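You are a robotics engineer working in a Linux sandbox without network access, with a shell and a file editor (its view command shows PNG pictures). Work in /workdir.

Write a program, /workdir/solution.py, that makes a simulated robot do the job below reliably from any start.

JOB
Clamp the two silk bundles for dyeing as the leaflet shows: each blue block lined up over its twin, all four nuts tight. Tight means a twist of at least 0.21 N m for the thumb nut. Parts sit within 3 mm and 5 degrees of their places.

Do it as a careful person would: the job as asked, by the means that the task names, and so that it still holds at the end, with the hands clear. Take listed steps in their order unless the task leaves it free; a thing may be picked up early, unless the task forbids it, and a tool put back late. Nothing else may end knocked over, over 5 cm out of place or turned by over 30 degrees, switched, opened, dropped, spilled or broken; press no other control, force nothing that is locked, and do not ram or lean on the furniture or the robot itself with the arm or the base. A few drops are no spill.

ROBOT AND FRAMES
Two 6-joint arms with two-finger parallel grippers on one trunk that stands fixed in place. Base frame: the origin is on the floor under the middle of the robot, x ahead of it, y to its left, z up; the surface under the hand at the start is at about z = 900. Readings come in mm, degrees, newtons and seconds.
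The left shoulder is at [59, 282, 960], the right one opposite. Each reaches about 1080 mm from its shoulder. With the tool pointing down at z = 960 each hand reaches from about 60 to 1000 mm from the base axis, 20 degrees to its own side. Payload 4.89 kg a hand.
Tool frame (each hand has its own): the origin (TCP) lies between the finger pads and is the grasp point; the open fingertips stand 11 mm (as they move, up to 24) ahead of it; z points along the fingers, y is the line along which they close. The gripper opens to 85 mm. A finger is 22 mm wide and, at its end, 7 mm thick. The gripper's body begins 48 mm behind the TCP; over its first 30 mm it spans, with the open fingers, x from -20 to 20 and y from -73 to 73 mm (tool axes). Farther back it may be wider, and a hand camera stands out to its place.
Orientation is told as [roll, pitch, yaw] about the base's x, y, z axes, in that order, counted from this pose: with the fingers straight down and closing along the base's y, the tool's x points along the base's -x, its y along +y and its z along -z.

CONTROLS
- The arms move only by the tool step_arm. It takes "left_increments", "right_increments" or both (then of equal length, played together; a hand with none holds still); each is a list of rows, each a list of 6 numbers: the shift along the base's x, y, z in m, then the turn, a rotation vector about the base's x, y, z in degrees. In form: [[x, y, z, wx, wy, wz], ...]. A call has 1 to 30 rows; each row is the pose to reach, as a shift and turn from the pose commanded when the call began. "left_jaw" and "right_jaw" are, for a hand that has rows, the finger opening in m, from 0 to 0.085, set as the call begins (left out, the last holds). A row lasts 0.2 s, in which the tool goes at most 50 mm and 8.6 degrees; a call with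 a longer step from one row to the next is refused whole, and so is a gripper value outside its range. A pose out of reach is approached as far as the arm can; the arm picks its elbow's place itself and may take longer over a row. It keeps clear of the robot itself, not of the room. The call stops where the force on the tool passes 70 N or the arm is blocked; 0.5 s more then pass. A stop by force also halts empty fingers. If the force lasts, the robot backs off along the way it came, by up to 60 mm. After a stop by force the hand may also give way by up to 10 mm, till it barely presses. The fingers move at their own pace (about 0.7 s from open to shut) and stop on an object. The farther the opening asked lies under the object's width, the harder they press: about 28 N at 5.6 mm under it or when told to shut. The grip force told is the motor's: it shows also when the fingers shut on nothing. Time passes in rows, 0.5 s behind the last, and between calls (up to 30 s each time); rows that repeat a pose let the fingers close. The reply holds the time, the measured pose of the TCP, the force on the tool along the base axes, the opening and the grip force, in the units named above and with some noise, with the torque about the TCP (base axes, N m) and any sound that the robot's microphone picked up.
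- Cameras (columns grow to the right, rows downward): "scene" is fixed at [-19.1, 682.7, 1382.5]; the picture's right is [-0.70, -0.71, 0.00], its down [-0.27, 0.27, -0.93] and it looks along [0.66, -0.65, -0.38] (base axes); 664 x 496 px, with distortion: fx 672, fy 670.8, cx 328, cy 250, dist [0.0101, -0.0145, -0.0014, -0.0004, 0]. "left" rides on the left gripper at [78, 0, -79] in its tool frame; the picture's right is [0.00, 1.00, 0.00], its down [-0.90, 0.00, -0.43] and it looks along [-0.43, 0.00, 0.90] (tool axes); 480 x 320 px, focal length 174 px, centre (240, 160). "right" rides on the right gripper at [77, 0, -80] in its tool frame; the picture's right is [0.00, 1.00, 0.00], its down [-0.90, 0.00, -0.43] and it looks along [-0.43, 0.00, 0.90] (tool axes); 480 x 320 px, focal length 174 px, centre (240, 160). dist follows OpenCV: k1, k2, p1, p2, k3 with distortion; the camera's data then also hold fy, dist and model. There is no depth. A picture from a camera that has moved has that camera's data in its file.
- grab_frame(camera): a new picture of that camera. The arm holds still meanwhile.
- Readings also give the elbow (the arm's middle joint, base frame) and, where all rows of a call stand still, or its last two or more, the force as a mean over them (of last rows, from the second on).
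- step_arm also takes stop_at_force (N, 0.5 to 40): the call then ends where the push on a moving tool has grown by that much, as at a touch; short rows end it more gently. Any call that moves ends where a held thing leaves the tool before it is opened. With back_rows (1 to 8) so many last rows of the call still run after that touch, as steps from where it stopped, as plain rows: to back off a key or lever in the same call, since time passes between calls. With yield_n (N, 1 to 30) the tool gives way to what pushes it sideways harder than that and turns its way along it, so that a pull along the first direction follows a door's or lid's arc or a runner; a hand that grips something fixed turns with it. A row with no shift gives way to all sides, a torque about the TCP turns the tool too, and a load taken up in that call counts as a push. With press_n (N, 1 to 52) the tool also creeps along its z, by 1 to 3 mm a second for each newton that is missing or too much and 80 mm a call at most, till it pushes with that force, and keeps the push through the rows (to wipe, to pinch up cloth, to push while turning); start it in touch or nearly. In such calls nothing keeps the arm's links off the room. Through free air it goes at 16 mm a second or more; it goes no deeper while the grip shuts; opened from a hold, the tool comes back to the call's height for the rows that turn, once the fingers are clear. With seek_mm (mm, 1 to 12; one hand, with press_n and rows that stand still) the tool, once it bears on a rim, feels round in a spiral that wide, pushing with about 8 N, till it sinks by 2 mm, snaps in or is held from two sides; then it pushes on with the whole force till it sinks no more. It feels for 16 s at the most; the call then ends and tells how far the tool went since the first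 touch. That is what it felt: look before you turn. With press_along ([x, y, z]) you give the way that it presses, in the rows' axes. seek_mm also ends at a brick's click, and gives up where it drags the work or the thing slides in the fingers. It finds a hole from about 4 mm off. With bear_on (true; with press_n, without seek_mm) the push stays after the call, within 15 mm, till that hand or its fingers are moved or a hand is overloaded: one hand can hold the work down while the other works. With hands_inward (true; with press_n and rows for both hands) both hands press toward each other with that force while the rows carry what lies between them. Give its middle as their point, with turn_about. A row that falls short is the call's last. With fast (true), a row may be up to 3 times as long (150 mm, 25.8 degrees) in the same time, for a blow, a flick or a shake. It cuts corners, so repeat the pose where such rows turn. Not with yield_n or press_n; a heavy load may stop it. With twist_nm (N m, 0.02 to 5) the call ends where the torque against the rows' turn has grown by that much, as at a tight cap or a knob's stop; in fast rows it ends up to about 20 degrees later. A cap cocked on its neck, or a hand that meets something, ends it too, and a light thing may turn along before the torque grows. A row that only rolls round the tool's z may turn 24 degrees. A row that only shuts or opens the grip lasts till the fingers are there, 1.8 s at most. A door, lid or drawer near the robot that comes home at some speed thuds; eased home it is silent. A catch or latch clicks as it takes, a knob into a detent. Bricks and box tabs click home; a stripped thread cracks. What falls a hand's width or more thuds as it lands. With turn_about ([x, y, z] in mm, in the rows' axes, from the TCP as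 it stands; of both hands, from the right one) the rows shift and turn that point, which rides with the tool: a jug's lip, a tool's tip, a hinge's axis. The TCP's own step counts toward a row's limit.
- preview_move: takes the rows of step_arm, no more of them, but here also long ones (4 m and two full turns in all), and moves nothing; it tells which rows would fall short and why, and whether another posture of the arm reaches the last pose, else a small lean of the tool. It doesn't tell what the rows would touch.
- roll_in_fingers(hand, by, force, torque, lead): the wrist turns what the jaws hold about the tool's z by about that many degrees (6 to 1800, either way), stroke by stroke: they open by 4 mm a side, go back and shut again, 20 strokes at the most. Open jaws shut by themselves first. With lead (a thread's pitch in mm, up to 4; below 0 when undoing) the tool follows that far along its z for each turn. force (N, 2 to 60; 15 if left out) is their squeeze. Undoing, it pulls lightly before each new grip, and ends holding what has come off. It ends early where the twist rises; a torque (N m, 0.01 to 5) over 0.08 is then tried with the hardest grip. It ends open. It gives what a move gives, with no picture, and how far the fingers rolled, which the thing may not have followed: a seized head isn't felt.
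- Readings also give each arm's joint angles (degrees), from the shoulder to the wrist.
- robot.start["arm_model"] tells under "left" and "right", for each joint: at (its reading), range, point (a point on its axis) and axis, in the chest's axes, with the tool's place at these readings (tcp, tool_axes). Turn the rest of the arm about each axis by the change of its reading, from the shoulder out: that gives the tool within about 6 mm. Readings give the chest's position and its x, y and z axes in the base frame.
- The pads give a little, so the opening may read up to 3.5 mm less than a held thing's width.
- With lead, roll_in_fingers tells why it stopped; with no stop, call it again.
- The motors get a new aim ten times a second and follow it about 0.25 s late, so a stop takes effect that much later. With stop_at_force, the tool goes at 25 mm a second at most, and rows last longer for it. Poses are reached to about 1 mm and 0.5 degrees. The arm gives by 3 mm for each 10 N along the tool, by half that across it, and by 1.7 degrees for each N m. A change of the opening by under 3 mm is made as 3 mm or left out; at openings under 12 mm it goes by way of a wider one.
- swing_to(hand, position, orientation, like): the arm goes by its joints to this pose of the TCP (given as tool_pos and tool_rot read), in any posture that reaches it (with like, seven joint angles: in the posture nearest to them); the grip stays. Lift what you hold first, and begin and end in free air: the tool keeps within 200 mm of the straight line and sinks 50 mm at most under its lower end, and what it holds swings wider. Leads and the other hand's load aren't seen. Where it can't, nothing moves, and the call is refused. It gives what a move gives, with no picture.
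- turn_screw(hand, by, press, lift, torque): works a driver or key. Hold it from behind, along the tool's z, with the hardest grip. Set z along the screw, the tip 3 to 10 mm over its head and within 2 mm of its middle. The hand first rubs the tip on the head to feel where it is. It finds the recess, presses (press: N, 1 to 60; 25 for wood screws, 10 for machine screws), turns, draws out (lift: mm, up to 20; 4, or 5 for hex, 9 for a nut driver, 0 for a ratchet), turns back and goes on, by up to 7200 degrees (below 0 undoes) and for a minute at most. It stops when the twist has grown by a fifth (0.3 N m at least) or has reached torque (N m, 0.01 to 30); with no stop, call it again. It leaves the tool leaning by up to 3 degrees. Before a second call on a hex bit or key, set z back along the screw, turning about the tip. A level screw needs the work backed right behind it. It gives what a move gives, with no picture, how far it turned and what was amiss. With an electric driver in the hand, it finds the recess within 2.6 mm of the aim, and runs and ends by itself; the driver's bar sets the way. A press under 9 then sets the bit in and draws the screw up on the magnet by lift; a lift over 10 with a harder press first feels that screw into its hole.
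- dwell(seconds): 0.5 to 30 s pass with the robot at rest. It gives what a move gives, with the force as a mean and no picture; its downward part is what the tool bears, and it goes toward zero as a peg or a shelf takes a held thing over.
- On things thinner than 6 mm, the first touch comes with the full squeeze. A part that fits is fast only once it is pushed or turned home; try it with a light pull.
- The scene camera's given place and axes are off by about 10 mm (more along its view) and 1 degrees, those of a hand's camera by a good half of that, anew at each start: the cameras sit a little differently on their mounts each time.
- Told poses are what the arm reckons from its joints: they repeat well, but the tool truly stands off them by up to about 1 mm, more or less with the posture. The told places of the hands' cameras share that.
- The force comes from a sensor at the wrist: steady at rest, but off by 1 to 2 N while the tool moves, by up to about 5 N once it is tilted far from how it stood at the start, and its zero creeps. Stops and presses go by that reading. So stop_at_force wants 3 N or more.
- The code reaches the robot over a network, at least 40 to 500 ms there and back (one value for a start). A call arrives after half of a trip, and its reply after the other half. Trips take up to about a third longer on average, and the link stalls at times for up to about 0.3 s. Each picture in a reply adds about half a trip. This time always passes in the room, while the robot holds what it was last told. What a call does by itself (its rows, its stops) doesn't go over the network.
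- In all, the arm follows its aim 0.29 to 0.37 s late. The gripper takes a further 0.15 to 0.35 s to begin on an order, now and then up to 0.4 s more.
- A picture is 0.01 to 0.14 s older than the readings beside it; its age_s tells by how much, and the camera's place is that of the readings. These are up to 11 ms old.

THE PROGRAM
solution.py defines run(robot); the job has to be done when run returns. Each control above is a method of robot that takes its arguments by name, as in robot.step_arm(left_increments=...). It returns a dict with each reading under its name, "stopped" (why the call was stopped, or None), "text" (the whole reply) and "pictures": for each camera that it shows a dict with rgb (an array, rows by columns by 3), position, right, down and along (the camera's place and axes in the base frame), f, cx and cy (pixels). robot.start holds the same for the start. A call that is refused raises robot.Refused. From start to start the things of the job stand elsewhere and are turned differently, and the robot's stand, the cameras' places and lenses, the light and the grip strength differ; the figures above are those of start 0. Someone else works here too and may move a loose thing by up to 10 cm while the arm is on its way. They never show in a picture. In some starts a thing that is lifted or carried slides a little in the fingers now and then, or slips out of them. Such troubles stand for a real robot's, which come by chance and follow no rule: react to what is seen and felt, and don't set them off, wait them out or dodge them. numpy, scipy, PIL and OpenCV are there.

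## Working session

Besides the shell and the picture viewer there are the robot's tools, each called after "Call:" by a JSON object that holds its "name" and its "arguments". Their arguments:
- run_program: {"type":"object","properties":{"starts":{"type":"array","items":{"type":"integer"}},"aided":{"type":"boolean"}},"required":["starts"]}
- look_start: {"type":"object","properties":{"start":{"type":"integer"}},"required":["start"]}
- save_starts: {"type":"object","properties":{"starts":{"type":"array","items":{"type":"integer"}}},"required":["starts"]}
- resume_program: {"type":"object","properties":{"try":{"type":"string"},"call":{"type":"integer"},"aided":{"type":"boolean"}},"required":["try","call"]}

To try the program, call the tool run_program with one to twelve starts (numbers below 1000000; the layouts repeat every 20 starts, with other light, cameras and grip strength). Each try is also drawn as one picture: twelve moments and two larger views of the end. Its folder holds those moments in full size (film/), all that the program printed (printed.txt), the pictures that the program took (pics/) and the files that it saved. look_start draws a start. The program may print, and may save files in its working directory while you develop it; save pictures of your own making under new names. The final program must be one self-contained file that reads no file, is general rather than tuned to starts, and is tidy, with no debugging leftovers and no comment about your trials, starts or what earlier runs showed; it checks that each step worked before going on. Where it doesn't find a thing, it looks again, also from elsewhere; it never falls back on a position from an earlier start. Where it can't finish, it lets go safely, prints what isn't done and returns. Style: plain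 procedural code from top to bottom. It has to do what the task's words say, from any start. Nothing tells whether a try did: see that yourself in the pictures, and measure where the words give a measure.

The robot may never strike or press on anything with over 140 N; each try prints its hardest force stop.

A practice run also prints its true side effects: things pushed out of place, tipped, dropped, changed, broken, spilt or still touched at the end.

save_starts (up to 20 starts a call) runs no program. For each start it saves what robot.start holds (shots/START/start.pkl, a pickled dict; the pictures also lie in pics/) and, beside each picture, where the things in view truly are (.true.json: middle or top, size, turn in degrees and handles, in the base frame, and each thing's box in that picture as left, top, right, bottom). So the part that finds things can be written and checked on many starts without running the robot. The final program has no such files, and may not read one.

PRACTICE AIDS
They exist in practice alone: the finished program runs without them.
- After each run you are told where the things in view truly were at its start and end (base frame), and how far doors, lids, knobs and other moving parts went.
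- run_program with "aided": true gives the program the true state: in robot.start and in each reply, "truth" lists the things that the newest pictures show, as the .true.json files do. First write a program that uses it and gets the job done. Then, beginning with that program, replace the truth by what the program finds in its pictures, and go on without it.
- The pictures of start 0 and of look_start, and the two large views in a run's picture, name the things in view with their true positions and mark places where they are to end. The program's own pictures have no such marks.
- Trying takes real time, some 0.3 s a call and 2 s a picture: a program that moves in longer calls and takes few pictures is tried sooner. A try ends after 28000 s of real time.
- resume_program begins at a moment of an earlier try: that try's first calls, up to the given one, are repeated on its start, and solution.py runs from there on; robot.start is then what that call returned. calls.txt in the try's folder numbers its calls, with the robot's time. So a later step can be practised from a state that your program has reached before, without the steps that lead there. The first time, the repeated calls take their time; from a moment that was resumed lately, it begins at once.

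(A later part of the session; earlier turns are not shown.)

```bash
cd /workdir && cat src/40_arm.py src/50_survey.py
```

```text
# ---------------------------------------------------------------- reach and room

def arm_links(hand, pose, stretch=0.0):
    """The arm's links for a tool pose, as (end, end, radius), and the wrist's roll; None out of reach."""
    side, along = SIDE[hand], pose[:3, 2]
    shoulder = np.array([60.0, 420.0 * side, 960.0])
    wrist = pose[:3, 3] - 242 * along
    x, y = (wrist - shoulder)[:2]
    if np.hypot(x, y) < 250:
        return None
    azimuth = np.arctan2(y, x) + side * np.arcsin(134 / np.hypot(x, y))
    forward = np.array([np.cos(azimuth), np.sin(azimuth), 0.0])
    outboard = side * np.cross([0, 0, 1], forward)
    neck = side * np.cross(along, outboard)
    neck /= np.linalg.norm(neck)
    bend = wrist - 100 * neck
    ahead, up = (bend - shoulder) @ forward, bend[2] - shoulder[2]
    span = np.hypot(ahead, up)
    if span > 803 + stretch:
        return None
    rise = np.arctan2(up, ahead) + np.arccos((425 ** 2 + span ** 2 - 392 ** 2) / (2 * 425 * span))
    elbow = shoulder + 425 * (np.cos(rise) * forward + [0, 0, np.sin(rise)])
    links = [(wrist + 90 * along, wrist - 20 * along, 48), (wrist, bend - 15 * neck, 48),
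             (bend - 20 * outboard, bend + 145 * outboard, 52), (bend + 127 * outboard, elbow, 48)]
    return links, np.degrees(np.arctan2(neck @ pose[:3, 1], -neck @ pose[:3, 0]))


def in_reach(hand, pose, stretch=0.0):
    arm = arm_links(hand, pose, stretch)
    return arm is not None and abs(arm[1]) < ROLL_RANGE + stretch / 2


def hand_boxes(opening):
    """Boxes (low corner, high corner) in the tool frame that hold the fingers, the body and the camera."""
    half, tip = opening / 2, fingertip(opening)
    finger = [[(-11, half, tip - 16), (11, half + 9, tip)], [(-11, half, tip - 38), (11, half + 14, tip - 16)],
              [(-20, 0, -50), (20, half + 30, tip - 39)]]
    body = [[(-20, -73, -95), (20, 73, -48)], [(-38, -42, -160), (38, 42, -68)],
            [(55, -20, -102), (100, 20, -58)], [(30, -20, -135), (85, 20, -85)], [(-65, -22, -118), (-30, 22, -72)]]
    return np.concatenate([finger, np.sort(np.multiply(finger, [1, -1, 1]), axis=1), body])


def top_face(polygon, z):
    """Points on and along a level face."""
    low, high = polygon.min(axis=0), polygon.max(axis=0)
    grid = np.mgrid[low[0]:high[0]:6, low[1]:high[1]:6].reshape(2, -1).T
    inside = [cv2.pointPolygonTest(np.float32(polygon), tuple(point), False) > 0 for point in grid]
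    return at_height(np.vstack([along_polygon(polygon, 3)[0], polygon, grid[inside]]), z)


def surface(kind):
    """The points by which a thing is known as an obstacle, in its own frame."""
    if kind not in state["surfaces"]:
        if kind == "base":
            studs = [at_height(circle(3, 6) + [stud, 0], z) for stud in STUDS for z in np.arange(STUD_TOP, 15, -6)]
            points = np.vstack([top_face(polygon, top) for polygon, _, top, _ in prisms(kind)] + studs)
        elif kind == "leaflet":
            depth, width = np.mgrid[0:LEAFLET_DEPTH + 1:4, -LEAFLET_WIDTH / 2:LEAFLET_WIDTH / 2 + 1:10].reshape(2, -1)
            points = np.c_[depth, width, np.interp(depth, [0, LEAFLET_RIDGE, LEAFLET_DEPTH], [0, LEAFLET_HEIGHT, 0])]
        else:
            points = top_face(footprint(kind), KINDS[kind]["size"][2])
        state["surfaces"][kind] = points
    return state["surfaces"][kind]


def obstacles(without=None):
    """Points (x, y, z, margin) on all known things but one."""
    things = [(part["kind"], pose_of(part), 1.5) for part in state["parts"] if part is not without]
    things += [("base", state["base"], 1.5), ("leaflet", state["leaflet"], state["leaflet_margin"])]
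    return np.vstack([np.zeros((0, 4))] + [at_height(carry(pose, surface(kind)), margin)
                                           for kind, pose, margin in things if pose is not None])


def box_distance(points, boxes):
    gaps = np.maximum(boxes[:, 0] - points[:, None], points[:, None] - boxes[:, 1])
    return (np.linalg.norm(np.maximum(gaps, 0), axis=2) + np.minimum(gaps.max(axis=2), 0)).min(axis=1)


def room(hand, pose, opening, points, load=None, stretch=0.0):
    """The least room round the hand, its load (kind, pose in the tool frame) and the arm, up to 20 mm."""
    if not in_reach(hand, pose, stretch):
        return -1000.0
    least = 20.0
    local = carry(inverse(pose), points[:, :3])
    near = (np.abs(local[:, 0]) < 130) & (np.abs(local[:, 1]) < 110) & (local[:, 2] < 80)
    if near.any():
        least = min(least, np.min(box_distance(local[near], hand_boxes(opening)) - points[near, 3]))
        if load:
            box = np.multiply(KINDS[load[0]]["size"], [[[-0.5, -0.5, 0], [0.5, 0.5, 1]]])
            least = min(least, np.min(box_distance(carry(inverse(load[1]), local[near]), box) - points[near, 3]))
    high = points[points[:, 2] > TABLE + 85]
    for a, b, radius in arm_links(hand, pose, stretch)[0] if len(high) else []:
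        share = np.clip((high[:, :3] - a) @ (b - a) / np.sum((b - a) ** 2), 0, 1)
        least = min(least, np.min(np.linalg.norm(high[:, :3] - a - np.outer(share, b - a), axis=1) - radius - high[:, 3]))
    return least


# ---------------------------------------------------------------- moving

def reading(hand, name):
    return state["reply"][f"{hand}_{name}"]


def measured(hand):
    roll, pitch, yaw = reading(hand, "tool_rot")
    return tool_pose(reading(hand, "tool_pos"), yaw, pitch, roll)


def play(hand, rows, jaw=None, **options):
    """Send rows of (shift in mm, turn in degrees) and keep track of the commanded pose. True if they ran through."""
    rows, start = np.array(rows, float), state["pose"][hand]
    options[hand + "_increments"] = (rows / [1000, 1000, 1000, 1, 1, 1]).tolist()
    if jaw is not None:
        options[hand + "_jaw"] = jaw / 1000
        state["jaw"][hand] = jaw
    state["reply"] = state["robot"].step_arm(**options)
    turned = Rotation.from_rotvec(rows[-1, 3:], degrees=True).as_matrix() @ start[:3, :3]
    state["pose"][hand] = make_pose(start[:3, 3] + rows[-1, :3], turned)
    if state["reply"]["stopped"] or "press_n" in options:
        state["pose"][hand] = measured(hand)
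    return not state["reply"]["stopped"]


def follow(hand, poses, jaw=None, **options):
    """Run the hand through the poses. True if it wasn't stopped."""
    for first in range(0, len(poses), 21):
        start = state["pose"][hand]
        rows = [np.r_[pose[:3, 3] - start[:3, 3], Rotation.from_matrix(pose[:3, :3] @ start[:3, :3].T).as_rotvec(degrees=True)]
                for pose in poses[first:first + 21]]
        if not play(hand, rows, jaw, **options):
            return False
    return True


def coordinates(hand, pose):
    """A tool pose as x, y, z, yaw, pitch, roll, with the yaw counted the way the wrist can turn."""
    roll, pitch, yaw = Rotation.from_matrix(pose[:3, :3] @ np.diag([-1.0, 1.0, -1.0])).as_euler("xyz", degrees=True)
    heading = np.degrees(np.arctan2(pose[1, 3] - 420 * SIDE[hand], pose[0, 3] - 60)) + 13 * SIDE[hand]
    return np.r_[pose[:3, 3], heading + wrap(yaw - heading), pitch, roll]


def line(hand, start, goal, step=36.0):
    """Poses, a row apart, on the straight way from start to goal."""
    a, b = coordinates(hand, start), coordinates(hand, goal)
    count = int(max(np.linalg.norm(b[:3] - a[:3]) / step, np.linalg.norm(b[3:] - a[3:]) / 7.5)) + 1
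    return [tool_pose(c[:3], *c[3:]) for c in np.linspace(a, b, count + 1)[1:]]


def move(hand, goal, jaw=None, step=36.0, **options):
    """Go straight to a pose. True if the hand wasn't stopped."""
    return follow(hand, line(hand, state["pose"][hand], goal, step) + [goal], jaw, **options)


def set_jaw(hand, opening):
    """Open or shut the fingers where the hand stands; gives the opening they come to."""
    play(hand, np.zeros((2, 6)), opening)
    for _ in range(4):
        before = reading(hand, "width")
        if abs(before - opening) < 1.0:
            break
        play(hand, np.zeros((1, 6)))
        if abs(reading(hand, "width") - before) < 0.4:
            break
    return reading(hand, "width")


def at_level(pose, z):
    return shifted(pose, [0, 0, z - pose[2, 3]])


def above(hand, pose, z):
    """The pose raised to a height, and drawn in toward the shoulder as far as reach demands."""
    inward = np.r_[np.array([60, 420 * SIDE[hand]]) - pose[:2, 3], 0]
    raised = [shifted(at_level(pose, max(z, pose[2, 3])), inward * share) for share in np.arange(0, 0.3, 0.01)]
    return next((option for option in raised if in_reach(hand, option)), raised[0])


def routes(hand, start, goal):
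    """Lists of poses by way of which the hand may go from start to goal, the shortest first."""
    level = max(start[2, 3], goal[2, 3], CARRY)
    up, down = above(hand, start, level), above(hand, goal, level)
    if min(start[2, 3], goal[2, 3]) >= CARRY - 1 or apart(start, goal) < 15:
        yield []
    yield [up, down]
    yield [up, make_pose(down[:3, 3], up[:3, :3]), down]
    yield [up, make_pose(up[:3, 3], down[:3, :3]), down]
    yaws = [coordinates(hand, pose)[3] for pose in (up, down)]
    for z in (level + 15, level + 80):
        for x in (min(start[0, 3], goal[0, 3]) - 40, 580, 480):
            for y in ((start[1, 3] + goal[1, 3]) / 4, start[1, 3], goal[1, 3]):
                turn = [make_pose([x, y, z], pose[:3, :3]) for pose in (up, down)]
                yield [up, *turn, down]
                yield [up, tool_pose([x, y, z], np.mean(yaws)), down]
                yield [up, *(tool_pose([x, y, z], yaw) for yaw in yaws), down]
                yield turn
    yield [above(hand, start, HIGH), above(hand, goal, HIGH)]


def find_way(hand, start, goal, opening, points, load):
    """The legs of the first route with enough room or else of the roomiest; None if none is free."""
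    enough = max(-3.0, min(6.0, *(room(hand, pose, opening, points, load) - 0.5 for pose in (start, goal))))
    best, best_room = None, -4.0
    for route in routes(hand, start, goal):
        stops = [start] + route + [goal]
        legs = [(a, b) for a, b in zip(stops, stops[1:]) if not np.allclose(a, b, atol=0.01)] or [(start, goal)]
        least = np.inf
        for pose in (pose for a, b in legs for pose in line(hand, a, b, 15)):
            least = min(least, room(hand, pose, opening, points, load, 8))
            if least <= best_room:
                break
        else:
            best, best_room = legs, least
        if best_room > enough:
            break
    return best


def travel(hand, goal, jaw=None):
    """Go through free air to a pose. False if a held part got away."""
    held = state["held"][hand]
    legs = find_way(hand, state["pose"][hand], goal, max(state["jaw"][hand], jaw or 0), obstacles(),
                    held and (held["kind"], held["in_hand"]))
    if legs is None:
        raise RuntimeError(f"the {hand} hand has no free way")
    arrived = follow(hand, [pose for a, b in legs for pose in line(hand, a, b) + [b]], jaw)
    if held and not still_held(hand):
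        return False
    if not arrived:
        raise RuntimeError(f"the {hand} hand was stopped on its way: {state['reply']['stopped']}")
    off = inverse(state["pose"][hand]) @ measured(hand)
    if np.linalg.norm(off[:3, 3]) > 1.3 or Rotation.from_matrix(off[:3, :3]).magnitude() > np.radians(0.7):
        state["pose"][hand] = measured(hand)
    return True


def creep(hand, goal):
    """Come down to a pose in short steps, each making up for what the arm fell short in the last."""
    move(hand, shifted(goal, [0, 0, 3]))
    for height in (2, 1, 0):
        move(hand, shifted(goal, [0, 0, height]) @ inverse(measured(hand)) @ state["pose"][hand])


def lower(hand, z, force=4.0):
    """Feel straight down to a height. True if the hand touched something on the way."""
    return not move(hand, at_level(state["pose"][hand], z), step=2.5, stop_at_force=force)


def park(hand):
    rest = tool_pose([420, 470 * SIDE[hand], HIGH], 20 * SIDE[hand])
    if apart(state["pose"][hand], rest) > 10:
        travel(hand, rest)


def take_turn(hand):
    """Get the other hand out of this one's way."""
    park(OTHER[hand])


def look(hand):
    picture = state["robot"].grab_frame(camera=hand)["pictures"][hand]
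    return make_view(hand, picture, reading(hand, "width"))


def pose_of(part):
    """Where a part is: on the base it rides with the base; None in a hand or when it is lost."""
    return state["base"] @ part["on_base"] if "on_base" in part else part.get("pose")


def still_held(hand):
    return reading(hand, "width") > state["jaw"][hand] + 1.5


# ---------------------------------------------------------------- survey

def begin(robot):
    """Note how the robot stands; gives the hands' first pictures."""
    state.update(robot=robot, reply=robot.start, parts=[], base=None, leaflet=None, leaflet_margin=25.0,
                 surfaces={}, calibrated=set(), pose={}, jaw={}, held={}, gain={}, mount={}, told_mount={})
    views = []
    for hand in HANDS:
        state["pose"][hand], state["jaw"][hand], state["held"][hand] = measured(hand), 85.0, None
        state["gain"][hand], state["mount"][hand] = np.float32([0.009] * 3), np.eye(4)
        views.append(make_view(hand, robot.start["pictures"][hand], reading(hand, "width")))
    return views


def look_from(hand, x, y, z, yaw=0.0, pitch=0.0):
    """Take a picture from a place, or from as near to it as the hand can get; gives a list of views."""
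    points = obstacles()
    for back in range(0, 200, 20):
        pose = tool_pose([x - back, y, z], yaw, pitch)
        if room(hand, pose, 85, points) > 0:
            travel(hand, pose, None if state["held"][hand] else 85)
            return [past_load(look(hand))]
    return []


def find_base(views):
    """Find the bare base, looking from more places until it shows."""
    places = [(hand, x, y * SIDE[hand]) for x, y in ((620, 60), (740, 60), (480, 60), (620, 300)) for hand in HANDS]
    fresh = views
    while True:
        pose, _ = max([(None, 0.0)] + [spot_base(view) for view in fresh], key=lambda found: found[1])
        if pose is not None:
            return flat_pose(pose[0, 3], pose[1, 3], TABLE, yaw_of(pose))
        if not places:
            raise RuntimeError("the clamp base is not to be seen")
        hand, x, y = places.pop(0)
        take_turn(hand)
        fresh = look_from(hand, x, y, HIGH)
        views += fresh


def calibrate(hand):
    """Fit the camera's seat on the hand, and the base's place, to pictures of the base from several sides."""
    take_turn(hand)
    (x, y), side, views = state["base"][:2, 3], SIDE[hand], []
    for ahead, aside, z, yaw in ((20, 60, 1120, 0), (0, 130, 1090, 90), (0, 130, 1020, 90), (10, 70, 1020, 0),
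                                 (0, 60, 1020, -90), (0, 50, 1090, -90), (70, 0, 1060, -15)):
        views += look_from(hand, x + ahead, y + aside * side, z, yaw * side)
    guess, _ = max([spot_base(view) for view in (views[0], views[-1])], key=lambda found: found[1])
    if guess is None:
        return views, False
    pose = flat_pose(guess[0, 3], guess[1, 3], TABLE, yaw_of(guess))
    pose, _, _ = fit_shape(views, prisms("base"), pose, LYING, (14, 12, 10, 8, 6, 4, 2.5, 2), calibrate=True)
    state["calibrated"].add(hand)
    for view in views:
        view["mask"] = free_mask(view)
    state["base"], support, _ = fit_shape(views, prisms("base"), pose, LYING, (2, 1.5, 1.5), calibrate=True)
    return views, support > 0.7


def sweep(hand, extra=False):
    """Pictures of the table on this hand's side of the base; with extra, from further places."""
    take_turn(hand)
    (x, y), side = state["base"][:2, 3], SIDE[hand]
    places = [(20, 290, HIGH, 0), (-40, 130, 1150, 0), (70, 150, 1110, 0)]
    if extra:
        places = [(-120, 330, HIGH, 0), (150, 330, HIGH, 0), (160, 60, 1150, -20), (-110, 40, 1150, 0), (0, 60, 1130, 90)]
    return [view for ahead, aside, z, yaw in places for view in look_from(hand, x + ahead, y + aside * side, z, yaw * side)]


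def map_parts(views):
    """Give each loose part its place from the views; gives the kinds of which one is missing."""
    missing, allowed = [], open_table()
    for kind in KINDS:
        loose = [part for part in state["parts"]
                 if part["kind"] == kind and "on_base" not in part and "in_hand" not in part]
        found = spot_parts(views, kind, allowed) if loose else []
        for part, (_, pose) in zip(loose, found + [(0, None)] * len(loose)):
            part["pose"] = pose
        if len(found) < len(loose):
            missing.append(kind)
    return missing


def find_parts(views=()):
    """Map the loose parts, with fresh pictures unless some are given, and look further if one is missing."""
    views = list(views) or [view for hand in HANDS for view in sweep(hand)]
    for hand in HANDS:
        if not map_parts(views):
            return views
        views += sweep(hand, extra=True)
    map_parts(views)
    return views


def survey(robot):
    """Find the base and the leaflet, calibrate both hand cameras, and map the parts and the bare table."""
    views = begin(robot)
    for hand in HANDS:
        move(hand, at_level(state["pose"][hand], HIGH))
    state["base"] = find_base(views)
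    state["leaflet"] = next((pose for pose in map(spot_leaflet, [views[1:2], views[:1]]) if pose is not None), None)
    views = []
    for hand in HANDS:
        for _ in range(3):
            close, fits = calibrate(hand)
            if fits:
                break
            state["mount"][hand] = np.eye(4)
            state["base"] = find_base(close[:1])
        else:
            raise RuntimeError(f"the {hand} camera's pictures of the base don't agree")
        views += [close[0], close[-1]] + sweep(hand)
    leaflet = spot_leaflet(views)
    if leaflet is not None:
        state["leaflet"], state["leaflet_margin"] = leaflet, 7.0
    state["parts"] = [dict(kind=step[0], pose=None) for step in STEPS]
    views = find_parts(views)
    state["bare"] = table_map(views, "table", TABLE)[0] > 0.5
    for part in state["parts"]:
        if part["pose"] is not None:
            state["bare"] |= covered(footprint(part["kind"]), part["pose"], 10)


def fit_base(view):
    """Fit the base near where it is thought to be. True if its sides and one end show there."""
    for wide in ((), (14, 14, 10, 8)):
        pose, support, _ = fit_shape([view], prisms("base")[:1], state["base"], [4, 4, 0, 0, 0, 2], wide + (6, 4, 2.5, 2, 1.5))
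        ends = [fit_shape([view], [(PLATE[corners], 0.0, PLATE_TOP, "plate")], pose, np.zeros(6), [1.5])
                for corners in ([3, 0], [1, 2])]
        if support > 0.45 and max(end_support * end_sight for _, end_support, end_sight in ends) > 0.3:
            state["base"] = pose
            return True
    return False


def find_base_again(hand):
    """Look for the base round its last place, whatever has been built on it."""
    x, y = state["base"][:2, 3]
    for ahead, aside, z in ((-10, 30, 1120), (-40, 60, HIGH), (70, 0, 1170), (-110, 0, 1170)):
        for view in look_from(hand, x + ahead, y + aside * SIDE[hand], z):
            if fit_base(view):
                return
            last, yaw = state["base"], round(yaw_of(state["base"]))
            for _, guess in candidates([view], PLATE, "white", TABLE + 10, range(yaw - 60, yaw + 61, 5), count=3):
                state["base"] = fit_shape([view], prisms("base")[:1], guess, LYING)[0]
                if fit_base(view):
                    return
            state["base"] = last
    raise RuntimeError("the clamp base is not to be seen")
```

```bash
cd /workdir && cat src/60_plan.py hooks.py dev.py; ls runs/016_start131 runs/016_start131/film
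```

```text
# ---------------------------------------------------------------- choosing grips

def grip_width(kind, across):
    return KINDS[kind]["size"][0 if across else 1]


def open_width(kind, across):
    return min(85.0, grip_width(kind, across) + 14)


def tips_at(lean, opening):
    """The pose of a leaning tool whose fingertips reach down to the origin's level, with their pads over it."""
    along = tool_pose([0, 0, 0], 0, lean)[:3, 2]
    return tool_pose([0, 0, 11 * abs(along[0]) - 7 * along[2]] - (fingertip(opening) - 7) * along, 0, lean)


def grip_pose(kind, style, turn):
    """The tool's pose in a part's frame: the fingertips end just over the part's underside."""
    _, across, lean, offset = style
    return flat_pose(0, 0, 0, turn) @ flat_pose(offset, 0, 3.0) @ tips_at(lean, grip_width(kind, across))


def grip_styles(kind, final):
    """Ways to hold a part, as (hand, across its length, lean, offset); final ones are fit to put it on its seat."""
    bundle = KINDS[kind]["size"][1] > 50
    leans = (0,) if final and kind in ON_STUDS else (0, 12, -12, 24, -24) if final else (0, 12, -12, 24, -24, 40, -40)
    offsets = (0,) if final else (0, 25, -25) if kind == "bar" else (0, 12, -12) if bundle else (0,)
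    crossings = (False, True) if bundle and not final else (False,)
    return [(hand, across, lean, offset) for hand in HANDS for across in crossings for lean in leans for offset in offsets]


def around(points, pose):
    """The obstacles round a part; the fingertips may come close to whatever it rests on."""
    points = points[np.linalg.norm(points[:, :2] - pose[:2, 3], axis=1) < 450]
    points[points[:, 2] < pose[2, 3] + 1, 3] = -5
    return points


def room_to_come(hand, tool, opening, points):
    """The least room, up to 8 mm, at a tool pose and on the way down to it."""
    least = min(8.0, room(hand, tool, opening, points))
    for rise in (35, 65, CARRY - tool[2, 3]):
        if least > 0:
            stop = shifted(tool, [0, 0, rise]) if rise == 35 else above(hand, tool, tool[2, 3] + rise)
            least = min(least, room(hand, stop, opening, points))
    return least


def best_grips(kind, pose, styles, points):
    """For each style that works on a part at this pose: the least cost, and the turn of the hand that has it."""
    best = {}
    points = around(points, pose)
    on_base = np.all(np.abs(carry(inverse(state["base"]), pose[:3, 3])[:2]) < PLATE[0])
    for style in styles:
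        hand, across, lean, offset = style
        for turn in range(90 * across, 360, KINDS[kind]["period"] or 15):
            tool = pose @ grip_pose(kind, style, turn)
            least = room_to_come(hand, tool, open_width(kind, across), points)
            if least > 0:
                cost = 3 * (8 - least) + 0.4 * abs(lean) + 0.5 * abs(offset) + 3 * across
                cost += 0.03 * abs(arm_links(hand, tool)[1]) - 0.01 * SIDE[hand] * pose[1, 3]
                inward = (state["base"] - pose)[:2, 3] @ tool[:2, 0] / max(apart(state["base"], pose), 1)
                cost += 8 * (on_base and inward > 0.6)
                best[style] = min(best.get(style, (np.inf, 0)), (cost, turn))
    return best


def cheapest_move(kind, target, picks, places):
    """The cheapest style that works at both ends, as a dict; or None."""
    shared = [(picks[style][0] + places[style][0], style) for style in picks if style in places]
    if not shared:
        return None
    cost, style = min(shared)
    return dict(cost=cost, style=style, hand=style[0], grip=grip_pose(kind, style, picks[style][1]),
                target=target @ flat_pose(0, 0, 0, places[style][1] - picks[style][1]))


def table_room(kind, yaw, points):
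    """For each cell of the table map: how much bare table would lie round a part there."""
    free = cv2.morphologyEx(state["bare"].astype(np.uint8), cv2.MORPH_CLOSE, np.ones((5, 5), np.uint8))
    cells = np.round((points[:, :2] - [MAP_X[0, 0], MAP_Y[0, 0]]) / CELL).astype(int)
    cells = cells[np.all((cells >= 0) & (cells < free.shape[::-1]), axis=1)]
    free[cells[:, 1], cells[:, 0]] = 0
    clearance = CELL * cv2.distanceTransform(free, cv2.DIST_L2, 5)
    least = clearance
    for dx, dy in np.round(along_polygon(footprint(kind), 6)[0] @ rot("z", yaw)[:2, :2].T / CELL).astype(int):
        least = np.minimum(least, np.roll(clearance, (-dy, -dx), axis=(0, 1)))
    return least


def free_spots(kind, points, near):
    """Places on the bare table where a part can be put down, the roomiest and nearest first."""
    spots = []
    for yaw in range(0, KINDS[kind]["period"] or 1, 45):
        least = table_room(kind, yaw, points)
        merit = np.where(least > 7, np.minimum(least, 25) - 0.1 * np.hypot(MAP_X - near[0], MAP_Y - near[1]), -np.inf)
        for _ in range(6):
            cell = np.unravel_index(merit.argmax(), merit.shape)
            if np.isfinite(merit[cell]):
                spots.append((merit[cell], flat_pose(MAP_X[cell], MAP_Y[cell], TABLE, yaw)))
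                merit[np.hypot(MAP_X - MAP_X[cell], MAP_Y - MAP_Y[cell]) < 50] = -np.inf
    return [pose for _, pose in sorted(spots, key=lambda entry: -entry[0])]


def plan_move(parts, seat):
    """The best move of one of these parts onto the seat or, failing that, to a spot from where that is possible."""
    kind, target = parts[0]["kind"], state["base"] @ seat
    final, moves = grip_styles(kind, True), []
    for part in parts:
        points = obstacles(part)
        places = best_grips(kind, target, final, points)
        move_there = cheapest_move(kind, target, best_grips(kind, part["pose"], final, points), places)
        if move_there:
            moves.append(dict(move_there, part=part, seat=inverse(state["base"]) @ move_there["target"]))
    for part in [] if moves else parts:
        points = obstacles(part)
        picks = best_grips(kind, part["pose"], grip_styles(kind, False), points)
        places = best_grips(kind, target, final, points)
        for spot in free_spots(kind, points, (state["base"][:2, 3] + target[:2, 3]) / 2) if picks else []:
            onward = cheapest_move(kind, target, best_grips(kind, spot, list(places), points), places)
            easiest = sorted(picks, key=picks.get)[:6]
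            first = onward and cheapest_move(kind, spot, picks, best_grips(kind, spot, easiest, points))
            if first:
                moves.append(dict(first, cost=first["cost"] + onward["cost"], part=part, seat=None))
                if sum(move_aside["part"] is part for move_aside in moves) > 3:
                    break
    return min(moves, key=lambda option: option["cost"]) if moves else None


def plan_slide(part):
    """How shut fingers can draw a part that no grip reaches into the open: (hand, tool pose, shift), or None."""
    kind, pose = part["kind"], part["pose"]
    points = around(obstacles(part), pose)
    top = pose[:3, 3] + [0, 0, KINDS[kind]["size"][2]]
    touches = [(room_to_come(hand, tool, 0, points) - 0.1 * abs(lean), hand, tool)
               for hand in HANDS for lean in (0, 20, -20, 35, -35) for yaw in range(0, 360, 30)
               for tool in [flat_pose(*top, yaw) @ tips_at(lean, 0)]]
    merit, hand, tool = max(touches, key=lambda touch: touch[0])
    spare = table_room(kind, yaw_of(pose), points)
    inward = np.degrees(np.arctan2(*(state["base"] - pose)[1::-1, 3]))
    for distance in (50, 75, 30) if merit > -3 else ():
        for turn in (0, 25, -25, 50, -50, 80, -80, 120, -120):
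            shift = rot("z", inward + turn) @ [distance, 0, 0]
            way = [shifted(pose, shift * share) for share in (0.3, 0.6, 1.0)]
            if (all(sample(spare, (stop[None, None, :2, 3] - [MAP_X[0, 0], MAP_Y[0, 0]]) / CELL) > 3 for stop in way)
                    and room_to_come(hand, shifted(tool, shift), 0, points) > 0
                    and best_grips(kind, way[-1], grip_styles(kind, False), points)):
                return hand, tool, shift
    return None


# ======== development hooks
import pickle, time
np.set_printoptions(precision=2, suppress=True, linewidth=200)
DEV = dict(n=0, t0=time.time(), verbose=True)
def ps(p): return 'None' if p is None else '(%.1f %.1f %.1f) y%.1f t%.1f' % (*p[:3, 3], yaw_of(p), tilt_of(p))
LOG = open('log.txt', 'w')
def log(*a): print('[%4.0f %4.0f]' % (state['reply']['time'], time.time() - DEV['t0']), *a, file=LOG, flush=True)
def look(hand):
    r = state["robot"].grab_frame(camera=hand)
    picture = r["pictures"][hand]
    DEV['truth'] = r.get('truth')
    view = make_view(hand, picture, reading(hand, "width"))
    keep = {k: v for k, v in state.items() if k not in ('robot', 'reply', 'surfaces', 'views')}
    pic = dict(picture); pic['rgb'] = cv2.imencode('.png', picture['rgb'])[1]
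    pickle.dump((hand, pic, reading(hand, "width"), r.get('truth'), keep), open('v%03d.pkl' % DEV['n'], 'wb'))
    view['n'] = DEV['n']
    log('look', DEV['n'], hand, ps(measured(hand)), 'w', reading(hand, 'width'))
    DEV['n'] += 1
    return view
def short(x):
    if isinstance(x, np.ndarray): return ps(x) if x.shape == (4, 4) else str(x) if x.size < 8 else '..'
    if isinstance(x, dict):
        if 'image' in x: return 'v%s' % x.get('n')
        if 'style' in x: return 'plan(%s %s cost %.0f tgt %s %s)' % (x['part']['kind'], x['style'], x['cost'], ps(x['target']), 'relay' if x['seat'] is None else '')
        if 'kind' in x: return '%s@%s' % (x['kind'], ps(x.get('pose')))
        return '{}'
    if isinstance(x, (list, tuple)): return '[' + ' '.join(short(e) for e in x[:4]) + ']'
    if isinstance(x, (float, np.floating)): return '%.2f' % x
    return str(x)
def true_of(kind, near):
    T = [t for t in DEV.get('truth') or [] if kind in t['name'].split() and 'city' not in t['name']]
    if not T or near is None: return ''
    t = min(T, key=lambda t: np.linalg.norm(np.array(t['centre'][:2]) - near[:2, 3]))
    return 'TRUE %s y%d t%d' % ([int(c) for c in t['centre']], t['yaw'], t['tilt'])
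def traced(name, extra=None):
    f = globals()[name]
    def g(*a, **k):
        try: r = f(*a, **k)
        except Exception as e:
            log(name, 'RAISED', repr(e)); raise
        log(name, *[short(e) for e in a], '->', short(r), extra(*a) if extra else '')
        return r
    globals()[name] = g
def _mount(hand):
    M = state['mount'][hand]; return '%s %s %s' % (ps(state['base']), M[:3, 3], Rotation.from_matrix(M[:3, :3]).as_rotvec(degrees=True))
def _load(hand, view):
    p = state['held'][hand]
    return 'in_hand %s seen-first %s %s | %s' % (p['in_hand'][:3, 3], p['seen'][:3, 3] - p['first_seen'][:3, 3], ps(tool_of(view) @ p['in_hand']), true_of(p['kind'], tool_of(view)))
traced('calibrate', _mount); traced('spot_leaflet'); traced('plan_move'); traced('plan_slide'); traced('pick'); traced('place')
traced('map_parts', lambda v: ' '.join('%s(%.0f %.0f %.0f)' % (p['kind'][:2], *p['pose'][:3, 3]) for p in state['parts'] if p.get('pose') is not None))
traced('refit_part', lambda h, p: true_of(p['kind'], p['pose'])); traced('check_load', _load); traced('fit_in_hand')
traced('fit_base', lambda v: ps(state['base']) + ' ' + true_of('base', state['base'])); traced('find_base_again')
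traced('put_on_studs'); traced('load_level'); traced('sits_right', lambda h, p, s: ps(inverse(state['base'] @ s) @ p['pose']) + ' ' + true_of(p['kind'], p['pose']))
traced('gap_under'); traced('run_down'); traced('tighten', lambda *a: ''); traced('hold_base'); traced('install'); traced('clamp')
_play = play
def play(hand, rows, jaw=None, **o):
    r = _play(hand, rows, jaw, **o)
    if o or not r:
        x = state['reply']
        notes = [l for l in x['text'].split('\n') if not l.startswith(('time', 'left_', 'right_', 'chest', 'left joints', 'right joints'))]
        log('   play', hand, len(rows), o, ps(measured(hand)), 'F', reading(hand, 'wrist_force'), 'T', reading(hand, 'torque'), 'w', reading(hand, 'width'), notes)
    return r
_run = run
def run(robot):
    roll = robot.roll_in_fingers
    class R:
        def __getattr__(self, n): return getattr(robot, n)
        def roll_in_fingers(self, **k):
            x = roll(**k); h = k['hand']
            log('   roll', k, x[h + '_tool_pos'], x[h + '_tool_rot'], 'T', x[h + '_torque'], [(q, x[q]) for q in x if not q.startswith(('left', 'right', 'chest', 'text', 'pict', 'time', 'truth'))])
            return x
    _run(R()); log('END')
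traced('creep', lambda h, g: 'err %s yaw %.2f' % ((measured(h) - g)[:3, 3], yaw_of(inverse(g) @ measured(h))))
traced('slide_clear'); traced('find_parts')
import glob,pickle,numpy as np,cv2
src=''.join(open(f).read() for f in sorted(glob.glob('/workdir/src/*.py')))
exec(compile(src,'sol','exec'))
np.set_printoptions(precision=2,suppress=True,linewidth=170)
def reset():
    state.clear()
    state.update(gain={h:np.float32([.009]*3) for h in HANDS},mount={h:np.eye(4) for h in HANDS},told_mount={},calibrated=set(),pose={},surfaces={})
def oldview(f,hand='left'):
    pic,r,t=pickle.load(open(f,'rb'))
    ro=r[hand+'_tool_rot']; state['pose'][hand]=tool_pose(r[hand+'_tool_pos'],ro[2],ro[1],ro[0])
    v=make_view(hand,pic,r[hand+'_width']); v['tool']=state['pose'][hand]; v['truth']=t
    state['told_mount'].setdefault(hand,inverse(v['tool'])@v['told'])
    return v
def show(v,items=(),scale=3,crop=None,mask=True):
    im=np.clip(v['image'][...,::-1]*115,0,255).astype(np.uint8)
    im=cv2.resize(im,None,fx=scale,fy=scale,interpolation=cv2.INTER_CUBIC)
    m=v['mask']
    if mask:
        cs,_=cv2.findContours(cv2.resize(m.astype(np.uint8),None,fx=scale,fy=scale),cv2.RETR_LIST,cv2.CHAIN_APPROX_NONE)
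        cv2.drawContours(im,cs,-1,(255,0,255),1)
    for kind,pose in items:
        for pr in (prisms(kind) if isinstance(kind,str) else kind):
            w,p,n,_=outline(v,pose,pr)
            for q in p:
                if abs(q).max()<2000: cv2.circle(im,tuple(np.round((q+.5)*scale-.5).astype(int).tolist()),1,(0,0,255),-1)
            (w,p,n,_),_,_=find_edges(v,pose,pr,2)
            for q in p: cv2.circle(im,tuple(np.round((q+.5)*scale-.5).astype(int).tolist()),1,(0,255,0),-1)
    if crop: im=im[crop[1]*scale:crop[3]*scale,crop[0]*scale:crop[2]*scale]
    return im
def ps(p): return '(%.2f %.2f %.2f) y%.2f t%.2f'%(*p[:3,3],yaw_of(p),tilt_of(p))
def startviews(i):
    s=pickle.load(open(f'/workdir/shots/{i}/start.pkl','rb')); out=[]
    for h in HANDS:
        ro=s[h+'_tool_rot']; state['pose'][h]=tool_pose(s[h+'_tool_pos'],ro[2],ro[1],ro[0]); v=make_view(h,s['pictures'][h],85)
        state['told_mount'][h]=inverse(tool_pose(s[h+'_tool_pos'],ro[2],ro[1],ro[0]))@v['told']; out.append(v)
    return out
def loadview(f,use_state=False):
    hand,pic,w,truth,keep=pickle.load(open(f,'rb'))
    pic['rgb']=cv2.imdecode(pic['rgb'],1)
    if use_state: state.update(keep); state.setdefault('surfaces',{})
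    v=make_view(hand,pic,w); v['truth']=truth; v['keep']=keep; v['file']=f
    if 'set_load' in globals(): set_load(v,keep['held'][hand])
    return v
def loadrun(d,n=None):
    fs=sorted(glob.glob(d+'/v*.pkl'))[:n]
    reset(); loadview(fs[-1],True)
    vs=[loadview(f) for f in fs]
    T={}
    for v in vs:
        for t in v['truth'] or []: T[(t['name'],tuple(t['centre']))]=t
    return vs,list(T.values())
def kind_of(name):
    for k in ('white','yellow','round','square','bar','nut','base','leaflet'):
        if k in name.split() and 'city' not in name: return k
runs/016_start131:
calls.txt
film
film.png
log.txt
pics
printed.txt
solution.py
v000.pkl
v001.pkl
v002.pkl
v003.pkl
v004.pkl
v005.pkl
v006.pkl
v007.pkl
v008.pkl
v009.pkl
v010.pkl
v011.pkl
v012.pkl
v013.pkl
v014.pkl
v015.pkl
v016.pkl
v017.pkl
v018.pkl
v019.pkl
v020.pkl
v021.pkl
v022.pkl
v023.pkl
v024.pkl
v025.pkl
v026.pkl
v027.pkl
v028.pkl
v029.pkl
v030.pkl
v031.pkl
v032.pkl
v033.pkl
v034.pkl
v035.pkl
v036.pkl
v037.pkl
v038.pkl
v039.pkl
v040.pkl
v041.pkl
v042.pkl
v043.pkl
v044.pkl
v045.pkl
v046.pkl
v047.pkl
v048.pkl
v049.pkl
v050.pkl
v051.pkl
v052.pkl
v053.pkl
v054.pkl
v055.pkl
v056.pkl
v057.pkl
v058.pkl
v059.pkl
v060.pkl
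v061.pkl
v062.pkl
v063.pkl
v064.pkl
v065.pkl
v066.pkl
v067.pkl
v068.pkl
v069.pkl
v070.pkl
v071.pkl
v072.pkl
v073.pkl
v074.pkl
v075.pkl
v076.pkl
v077.pkl
v078.pkl
v079.pkl
v080.pkl
v081.pkl
v082.pkl
v083.pkl
v084.pkl
v085.pkl
v086.pkl
v087.pkl
v088.pkl
v089.pkl
v090.pkl
v091.pkl
v092.pkl
v093.pkl
v094.pkl
v095.pkl
v096.pkl
v097.pkl
v098.pkl
v099.pkl
v100.pkl
v101.pkl
v102.pkl
v103.pkl
v104.pkl
v105.pkl
v106.pkl
v107.pkl
v108.pkl
v109.pkl
v110.pkl
v111.pkl
v112.pkl
v113.pkl
v114.pkl
v115.pkl
v116.pkl
v117.pkl
v118.pkl
v119.pkl
v120.pkl
v121.pkl
v122.pkl
v123.pkl
v124.pkl
v125.pkl
v126.pkl
v127.pkl
v128.pkl
v129.pkl
v130.pkl
v131.pkl

runs/016_start131/film:
00_0s.png
01_28s.png
02_56s.png
03_97s.png
04_128s.png
05_162s.png
06_207s.png
07_258s.png
08_325s.png
09_447s.png
10_551s.png
11_664s.png
```

```bash
cd /workdir && grep -n -E "install|place|pick|find_parts|map_parts|plan_move|sits_right" runs/016_start131/log.txt | cut -c1-260
```

```text
25:[  74   87] map_parts [v0 v6 v7 v8] -> [] wh(695 -221 900) ye(680 262 900) ro(841 -277 900) sq(835 172 900) ba(826 52 900) ba(826 -102 900) nu(832 280 900) nu(613 93 900) nu(832 -212 900) nu(618 -200 900)
26:[  74   87] find_parts [v0 v6 v7 v8] -> [v0 v6 v7 v8] 
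27:[  74   87] plan_move [white@(695.2 -220.7 900.0) y10.3 t0.0] (-85.0 0.0 21.0) y-0.0 t0.0 -> plan(white ('right', False, 0, 0) cost 2 tgt (703.8 103.4 921.0) y-85.4 t0.0 ) 
35:[  89  100] pick plan(white ('right', False, 0, 0) cost 2 tgt (703.8 103.4 921.0) y-85.4 t0.0 ) -> True 
51:[ 109  120] place plan(white ('right', False, 0, 0) cost 2 tgt (703.8 103.4 921.0) y-85.4 t0.0 ) -> True 
54:[ 109  121] sits_right right white@(704.2 104.0 921.0) y-85.7 t0.0 (-85.0 0.0 21.0) y-0.0 t0.0 -> True (-0.4 0.9 0.0) y-0.2 t0.0 TRUE [704, 104, 928] y-86 t0
55:[ 109  121] install white (-85.0 0.0 21.0) y-0.0 t0.0 -> None 
56:[ 109  121] plan_move [yellow@(679.7 261.5 900.0) y60.0 t0.0] (85.0 0.0 21.0) y-0.0 t0.0 -> plan(yellow ('left', False, 0, 0) cost 4 tgt (716.7 -65.9 921.0) y94.5 t0.0 ) 
64:[ 126  135] pick plan(yellow ('left', False, 0, 0) cost 4 tgt (716.7 -65.9 921.0) y94.5 t0.0 ) -> True 
76:[ 145  155] place plan(yellow ('left', False, 0, 0) cost 4 tgt (716.7 -65.9 921.0) y94.5 t0.0 ) -> True 
79:[ 145  156] sits_right left yellow@(716.5 -68.0 921.0) y94.3 t0.0 (85.0 0.0 21.0) y180.0 t0.0 -> True (-0.9 0.9 0.0) y-0.4 t0.0 TRUE [717, -68, 928] y94 t0
80:[ 145  156] install yellow (85.0 0.0 21.0) y-0.0 t0.0 -> None 
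81:[ 145  157] plan_move [round@(840.6 -276.6 900.0) y-0.0 t0.0] (-85.0 0.0 35.0) y-0.0 t0.0 -> plan(round ('right', False, 24, 0) cost 24 tgt (703.5 102.4 935.0) y154.7 t0.0 ) 
89:[ 171  177] pick plan(round ('right', False, 24, 0) cost 24 tgt (703.5 102.4 935.0) y154.7 t0.0 ) -> True 
101:[ 198  207] place plan(round ('right', False, 24, 0) cost 24 tgt (703.5 102.4 935.0) y154.7 t0.0 ) -> True 
104:[ 198  207] sits_right right round@(703.5 102.9 935.0) y154.6 t0.0 (-85.0 0.0 35.0) y-120.0 t0.0 -> True (0.0 0.1 0.0) y-0.0 t0.0 TRUE [703, 103, 942] y155 t0
105:[ 198  207] install round (-85.0 0.0 35.0) y-0.0 t0.0 -> None 
106:[ 198  207] plan_move [square@(835.2 171.7 900.0) y6.3 t0.0] (85.0 0.0 35.0) y45.0 t0.0 -> plan(square ('left', False, 0, 0) cost 2 tgt (717.1 -66.5 935.0) y49.6 t0.0 ) 
114:[ 215  222] pick plan(square ('left', False, 0, 0) cost 2 tgt (717.1 -66.5 935.0) y49.6 t0.0 ) -> True 
126:[ 233  243] place plan(square ('left', False, 0, 0) cost 2 tgt (717.1 -66.5 935.0) y49.6 t0.0 ) -> True 
129:[ 233  243] sits_right left square@(716.7 -68.8 935.0) y50.3 t0.0 (85.0 0.0 35.0) y135.0 t0.0 -> True (-1.4 -0.9 0.0) y0.7 t0.0 TRUE [717, -68, 942] y95 t0
130:[ 233  243] install square (85.0 0.0 35.0) y45.0 t0.0 -> None 
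131:[ 233  244] plan_move [bar@(825.6 52.0 900.0) y81.4 t0.0 bar@(825.7 -101.6 900.0) y81.2 t0.0] (-85.0 0.0 50.0) y-0.0 t0.0 -> plan(bar ('left', False, 0, 0) cost 3 tgt (703.0 102.3 950.0) y94.7 t0.0 ) 
139:[ 247  256] pick plan(bar ('left', False, 0, 0) cost 3 tgt (703.0 102.3 950.0) y94.7 t0.0 ) -> True 
152:[ 266  277] place plan(bar ('left', False, 0, 0) cost 3 tgt (703.0 102.3 950.0) y94.7 t0.0 ) -> True 
155:[ 266  278] sits_right left bar@(704.1 102.5 950.0) y94.6 t0.0 (-85.0 0.0 50.0) y-180.0 t0.0 -> True (0.1 -0.4 0.0) y-0.0 t0.0 TRUE [704, 103, 956] y-85 t0
156:[ 266  278] install bar (-85.0 0.0 50.0) y-0.0 t0.0 -> None 
157:[ 266  278] plan_move [bar@(825.7 -101.6 900.0) y81.2 t0.0] (85.0 0.0 50.0) y-0.0 t0.0 -> plan(bar ('right', False, 0, 0) cost 3 tgt (717.4 -67.1 950.0) y94.6 t0.0 ) 
165:[ 283  292] pick plan(bar ('right', False, 0, 0) cost 3 tgt (717.4 -67.1 950.0) y94.6 t0.0 ) -> True 
178:[ 303  311] place plan(bar ('right', False, 0, 0) cost 3 tgt (717.4 -67.1 950.0) y94.6 t0.0 ) -> True 
181:[ 303  311] sits_right right bar@(717.7 -66.9 950.0) y94.2 t0.0 (85.0 0.0 50.0) y180.0 t0.0 -> True (-0.8 -0.2 0.0) y-0.4 t0.0 TRUE [718, -67, 956] y94 t0
182:[ 303  311] install bar (85.0 0.0 50.0) y-0.0 t0.0 -> None 
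183:[ 303  312] plan_move [nut@(832.2 280.1 900.0) y-0.0 t0.0 nut@(612.8 92.6 900.0) y-0.0 t0.0 nut@(832.3 -211.9 900.0) y-0.0 t0.0 nut@(618.5 -200.2 900.0) y-0.0 t0.0] (-135.0 0.0 67.6) y-0.0 t0.0 -> plan(nut ('left', False, 0, 0) cost -4 tgt (699.9 153.2 967
191:[ 320  323] pick plan(nut ('left', False, 0, 0) cost -4 tgt (699.9 153.2 967.6) y-10.4 t0.0 ) -> True 
204:[ 338  339] place plan(nut ('left', False, 0, 0) cost -4 tgt (699.9 153.2 967.6) y-10.4 t0.0 ) -> True 
207:[ 338  339] sits_right left nut@(699.9 152.0 967.6) y-10.3 t0.0 (-135.0 0.0 67.6) y75.0 t0.0 -> True (0.9 0.4 0.0) y-0.0 t0.0 TRUE [699, 152, 976] y-88 t0
208:[ 338  339] install nut (-135.0 0.0 67.6) y-0.0 t0.0 -> None 
209:[ 338  340] plan_move [nut@(612.8 92.6 900.0) y-0.0 t0.0 nut@(832.3 -211.9 900.0) y-0.0 t0.0 nut@(618.5 -200.2 900.0) y-0.0 t0.0] (-35.0 0.0 67.6) y-0.0 t0.0 -> plan(nut ('left', False, 0, 0) cost -1 tgt (707.2 52.1 967.6) y-10.3 t0.0 ) 
217:[ 349  348] pick plan(nut ('left', False, 0, 0) cost -1 tgt (707.2 52.1 967.6) y-10.3 t0.0 ) -> True 
230:[ 367  363] place plan(nut ('left', False, 0, 0) cost -1 tgt (707.2 52.1 967.6) y-10.3 t0.0 ) -> True 
233:[ 367  364] sits_right left nut@(707.5 51.8 967.6) y-10.2 t0.0 (-35.0 0.0 67.6) y75.0 t0.0 -> True (0.8 0.1 0.0) y-0.0 t0.0 TRUE [707, 53, 976] y-123 t0
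234:[ 367  364] install nut (-35.0 0.0 67.6) y-0.0 t0.0 -> None 
235:[ 367  364] plan_move [nut@(832.3 -211.9 900.0) y-0.0 t0.0 nut@(618.5 -200.2 900.0) y-0.0 t0.0] (35.0 0.0 67.6) y-0.0 t0.0 -> plan(nut ('right', False, 0, 0) cost -2 tgt (712.6 -17.9 967.6) y4.8 t0.0 ) 
243:[ 383  375] pick plan(nut ('right', False, 0, 0) cost -2 tgt (712.6 -17.9 967.6) y4.8 t0.0 ) -> True 
259:[ 410  398] place plan(nut ('right', False, 0, 0) cost -2 tgt (712.6 -17.9 967.6) y4.8 t0.0 ) -> True 
262:[ 410  399] sits_right right nut@(713.0 -16.6 967.6) y4.7 t0.0 (35.0 0.0 67.6) y90.0 t0.0 -> False (0.0 0.0 0.0) y0.0 t0.0 TRUE [707, 53, 976] y-123 t0
263:[ 410  400] plan_move [nut@(832.3 -211.9 900.0) y-0.0 t0.0 nut@(713.0 -16.6 967.6) y4.7 t0.0] (35.0 0.0 67.6) y-0.0 t0.0 -> plan(nut ('right', False, 0, 0) cost -0 tgt (713.0 -16.6 967.6) y4.7 t0.0 ) 
266:[ 412  401] pick plan(nut ('right', False, 0, 0) cost -0 tgt (713.0 -16.6 967.6) y4.7 t0.0 ) -> False 
273:[ 435  416] map_parts [v75 v76 v77 v78] -> [] nu(832 -211 900) nu(895 54 900)
274:[ 435  416] find_parts -> [v75 v76 v77 v78] 
275:[ 435  416] plan_move [nut@(832.3 -211.2 900.0) y-0.0 t0.0 nut@(895.5 53.9 900.0) y-0.0 t0.0] (35.0 0.0 67.6) y-0.0 t0.0 -> plan(nut ('right', False, 0, 0) cost 12 tgt (713.0 -16.6 967.6) y19.7 t0.0 ) 
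283:[ 445  424] pick plan(nut ('right', False, 0, 0) cost 12 tgt (713.0 -16.6 967.6) y19.7 t0.0 ) -> True 
296:[ 464  441] place plan(nut ('right', False, 0, 0) cost 12 tgt (713.0 -16.6 967.6) y19.7 t0.0 ) -> True 
299:[ 464  441] sits_right right nut@(713.4 -16.6 967.6) y19.7 t0.0 (35.0 0.0 67.6) y105.0 t0.0 -> True (1.0 -0.1 0.0) y0.0 t0.0 TRUE [713, -17, 976] y115 t0
300:[ 464  441] install nut (35.0 0.0 67.6) y-0.0 t0.0 -> None 
301:[ 464  444] plan_move [nut@(895.5 53.9 900.0) y-0.0 t0.0] (135.0 0.0 67.6) y-0.0 t0.0 -> plan(nut ('left', False, -12, 0) cost 8 tgt (628.0 -72.0 900.0) y-15.0 t0.0 relay) 
309:[ 483  464] pick plan(nut ('left', False, -12, 0) cost 8 tgt (628.0 -72.0 900.0) y-15.0 t0.0 relay) -> True 
319:[ 502  481] place plan(nut ('left', False, -12, 0) cost 8 tgt (628.0 -72.0 900.0) y-15.0 t0.0 relay) -> True 
320:[ 502  481] plan_move [nut@(628.0 -72.0 900.0) y-15.0 t0.0] (135.0 0.0 67.6) y-0.0 t0.0 -> plan(nut ('right', False, 0, 0) cost -2 tgt (720.6 -116.5 967.6) y-10.3 t0.0 ) 
328:[ 519  491] pick plan(nut ('right', False, 0, 0) cost -2 tgt (720.6 -116.5 967.6) y-10.3 t0.0 ) -> True 
341:[ 538  508] place plan(nut ('right', False, 0, 0) cost -2 tgt (720.6 -116.5 967.6) y-10.3 t0.0 ) -> True 
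344:[ 538  509] sits_right right nut@(716.9 -116.7 967.6) y-10.4 t0.0 (135.0 -0.0 67.6) y75.0 t0.0 -> False (-3.6 -1.0 0.0) y-0.0 t0.0 TRUE [721, -116, 970] y-138 t180
345:[ 538  509] plan_move [nut@(716.9 -116.7 967.6) y-10.4 t0.0] (135.0 0.0 67.6) y-0.0 t0.0 -> plan(nut ('right', False, 0, 0) cost -2 tgt (720.6 -116.3 967.6) y-10.4 t0.0 ) 
350:[ 544  513] pick plan(nut ('right', False, 0, 0) cost -2 tgt (720.6 -116.3 967.6) y-10.4 t0.0 ) -> False 
357:[ 566  528] map_parts [v100 v101 v102 v103] -> [nut] 
363:[ 582  540] map_parts [v100 v101 v102 v103] -> [nut] 
369:[ 599  554] map_parts [v100 v101 v102 v103] -> [nut] 
370:[ 599  554] find_parts -> [v100 v101 v102 v103] 
377:[ 622  572] map_parts [v116 v117 v118 v119] -> [nut] 
383:[ 639  585] map_parts [v116 v117 v118 v119] -> [nut] 
389:[ 656  599] map_parts [v116 v117 v118 v119] -> [nut] 
390:[ 656  599] find_parts -> [v116 v117 v118 v119] 
391:[ 656  599] install RAISED RuntimeError('no nut is to be found')
```

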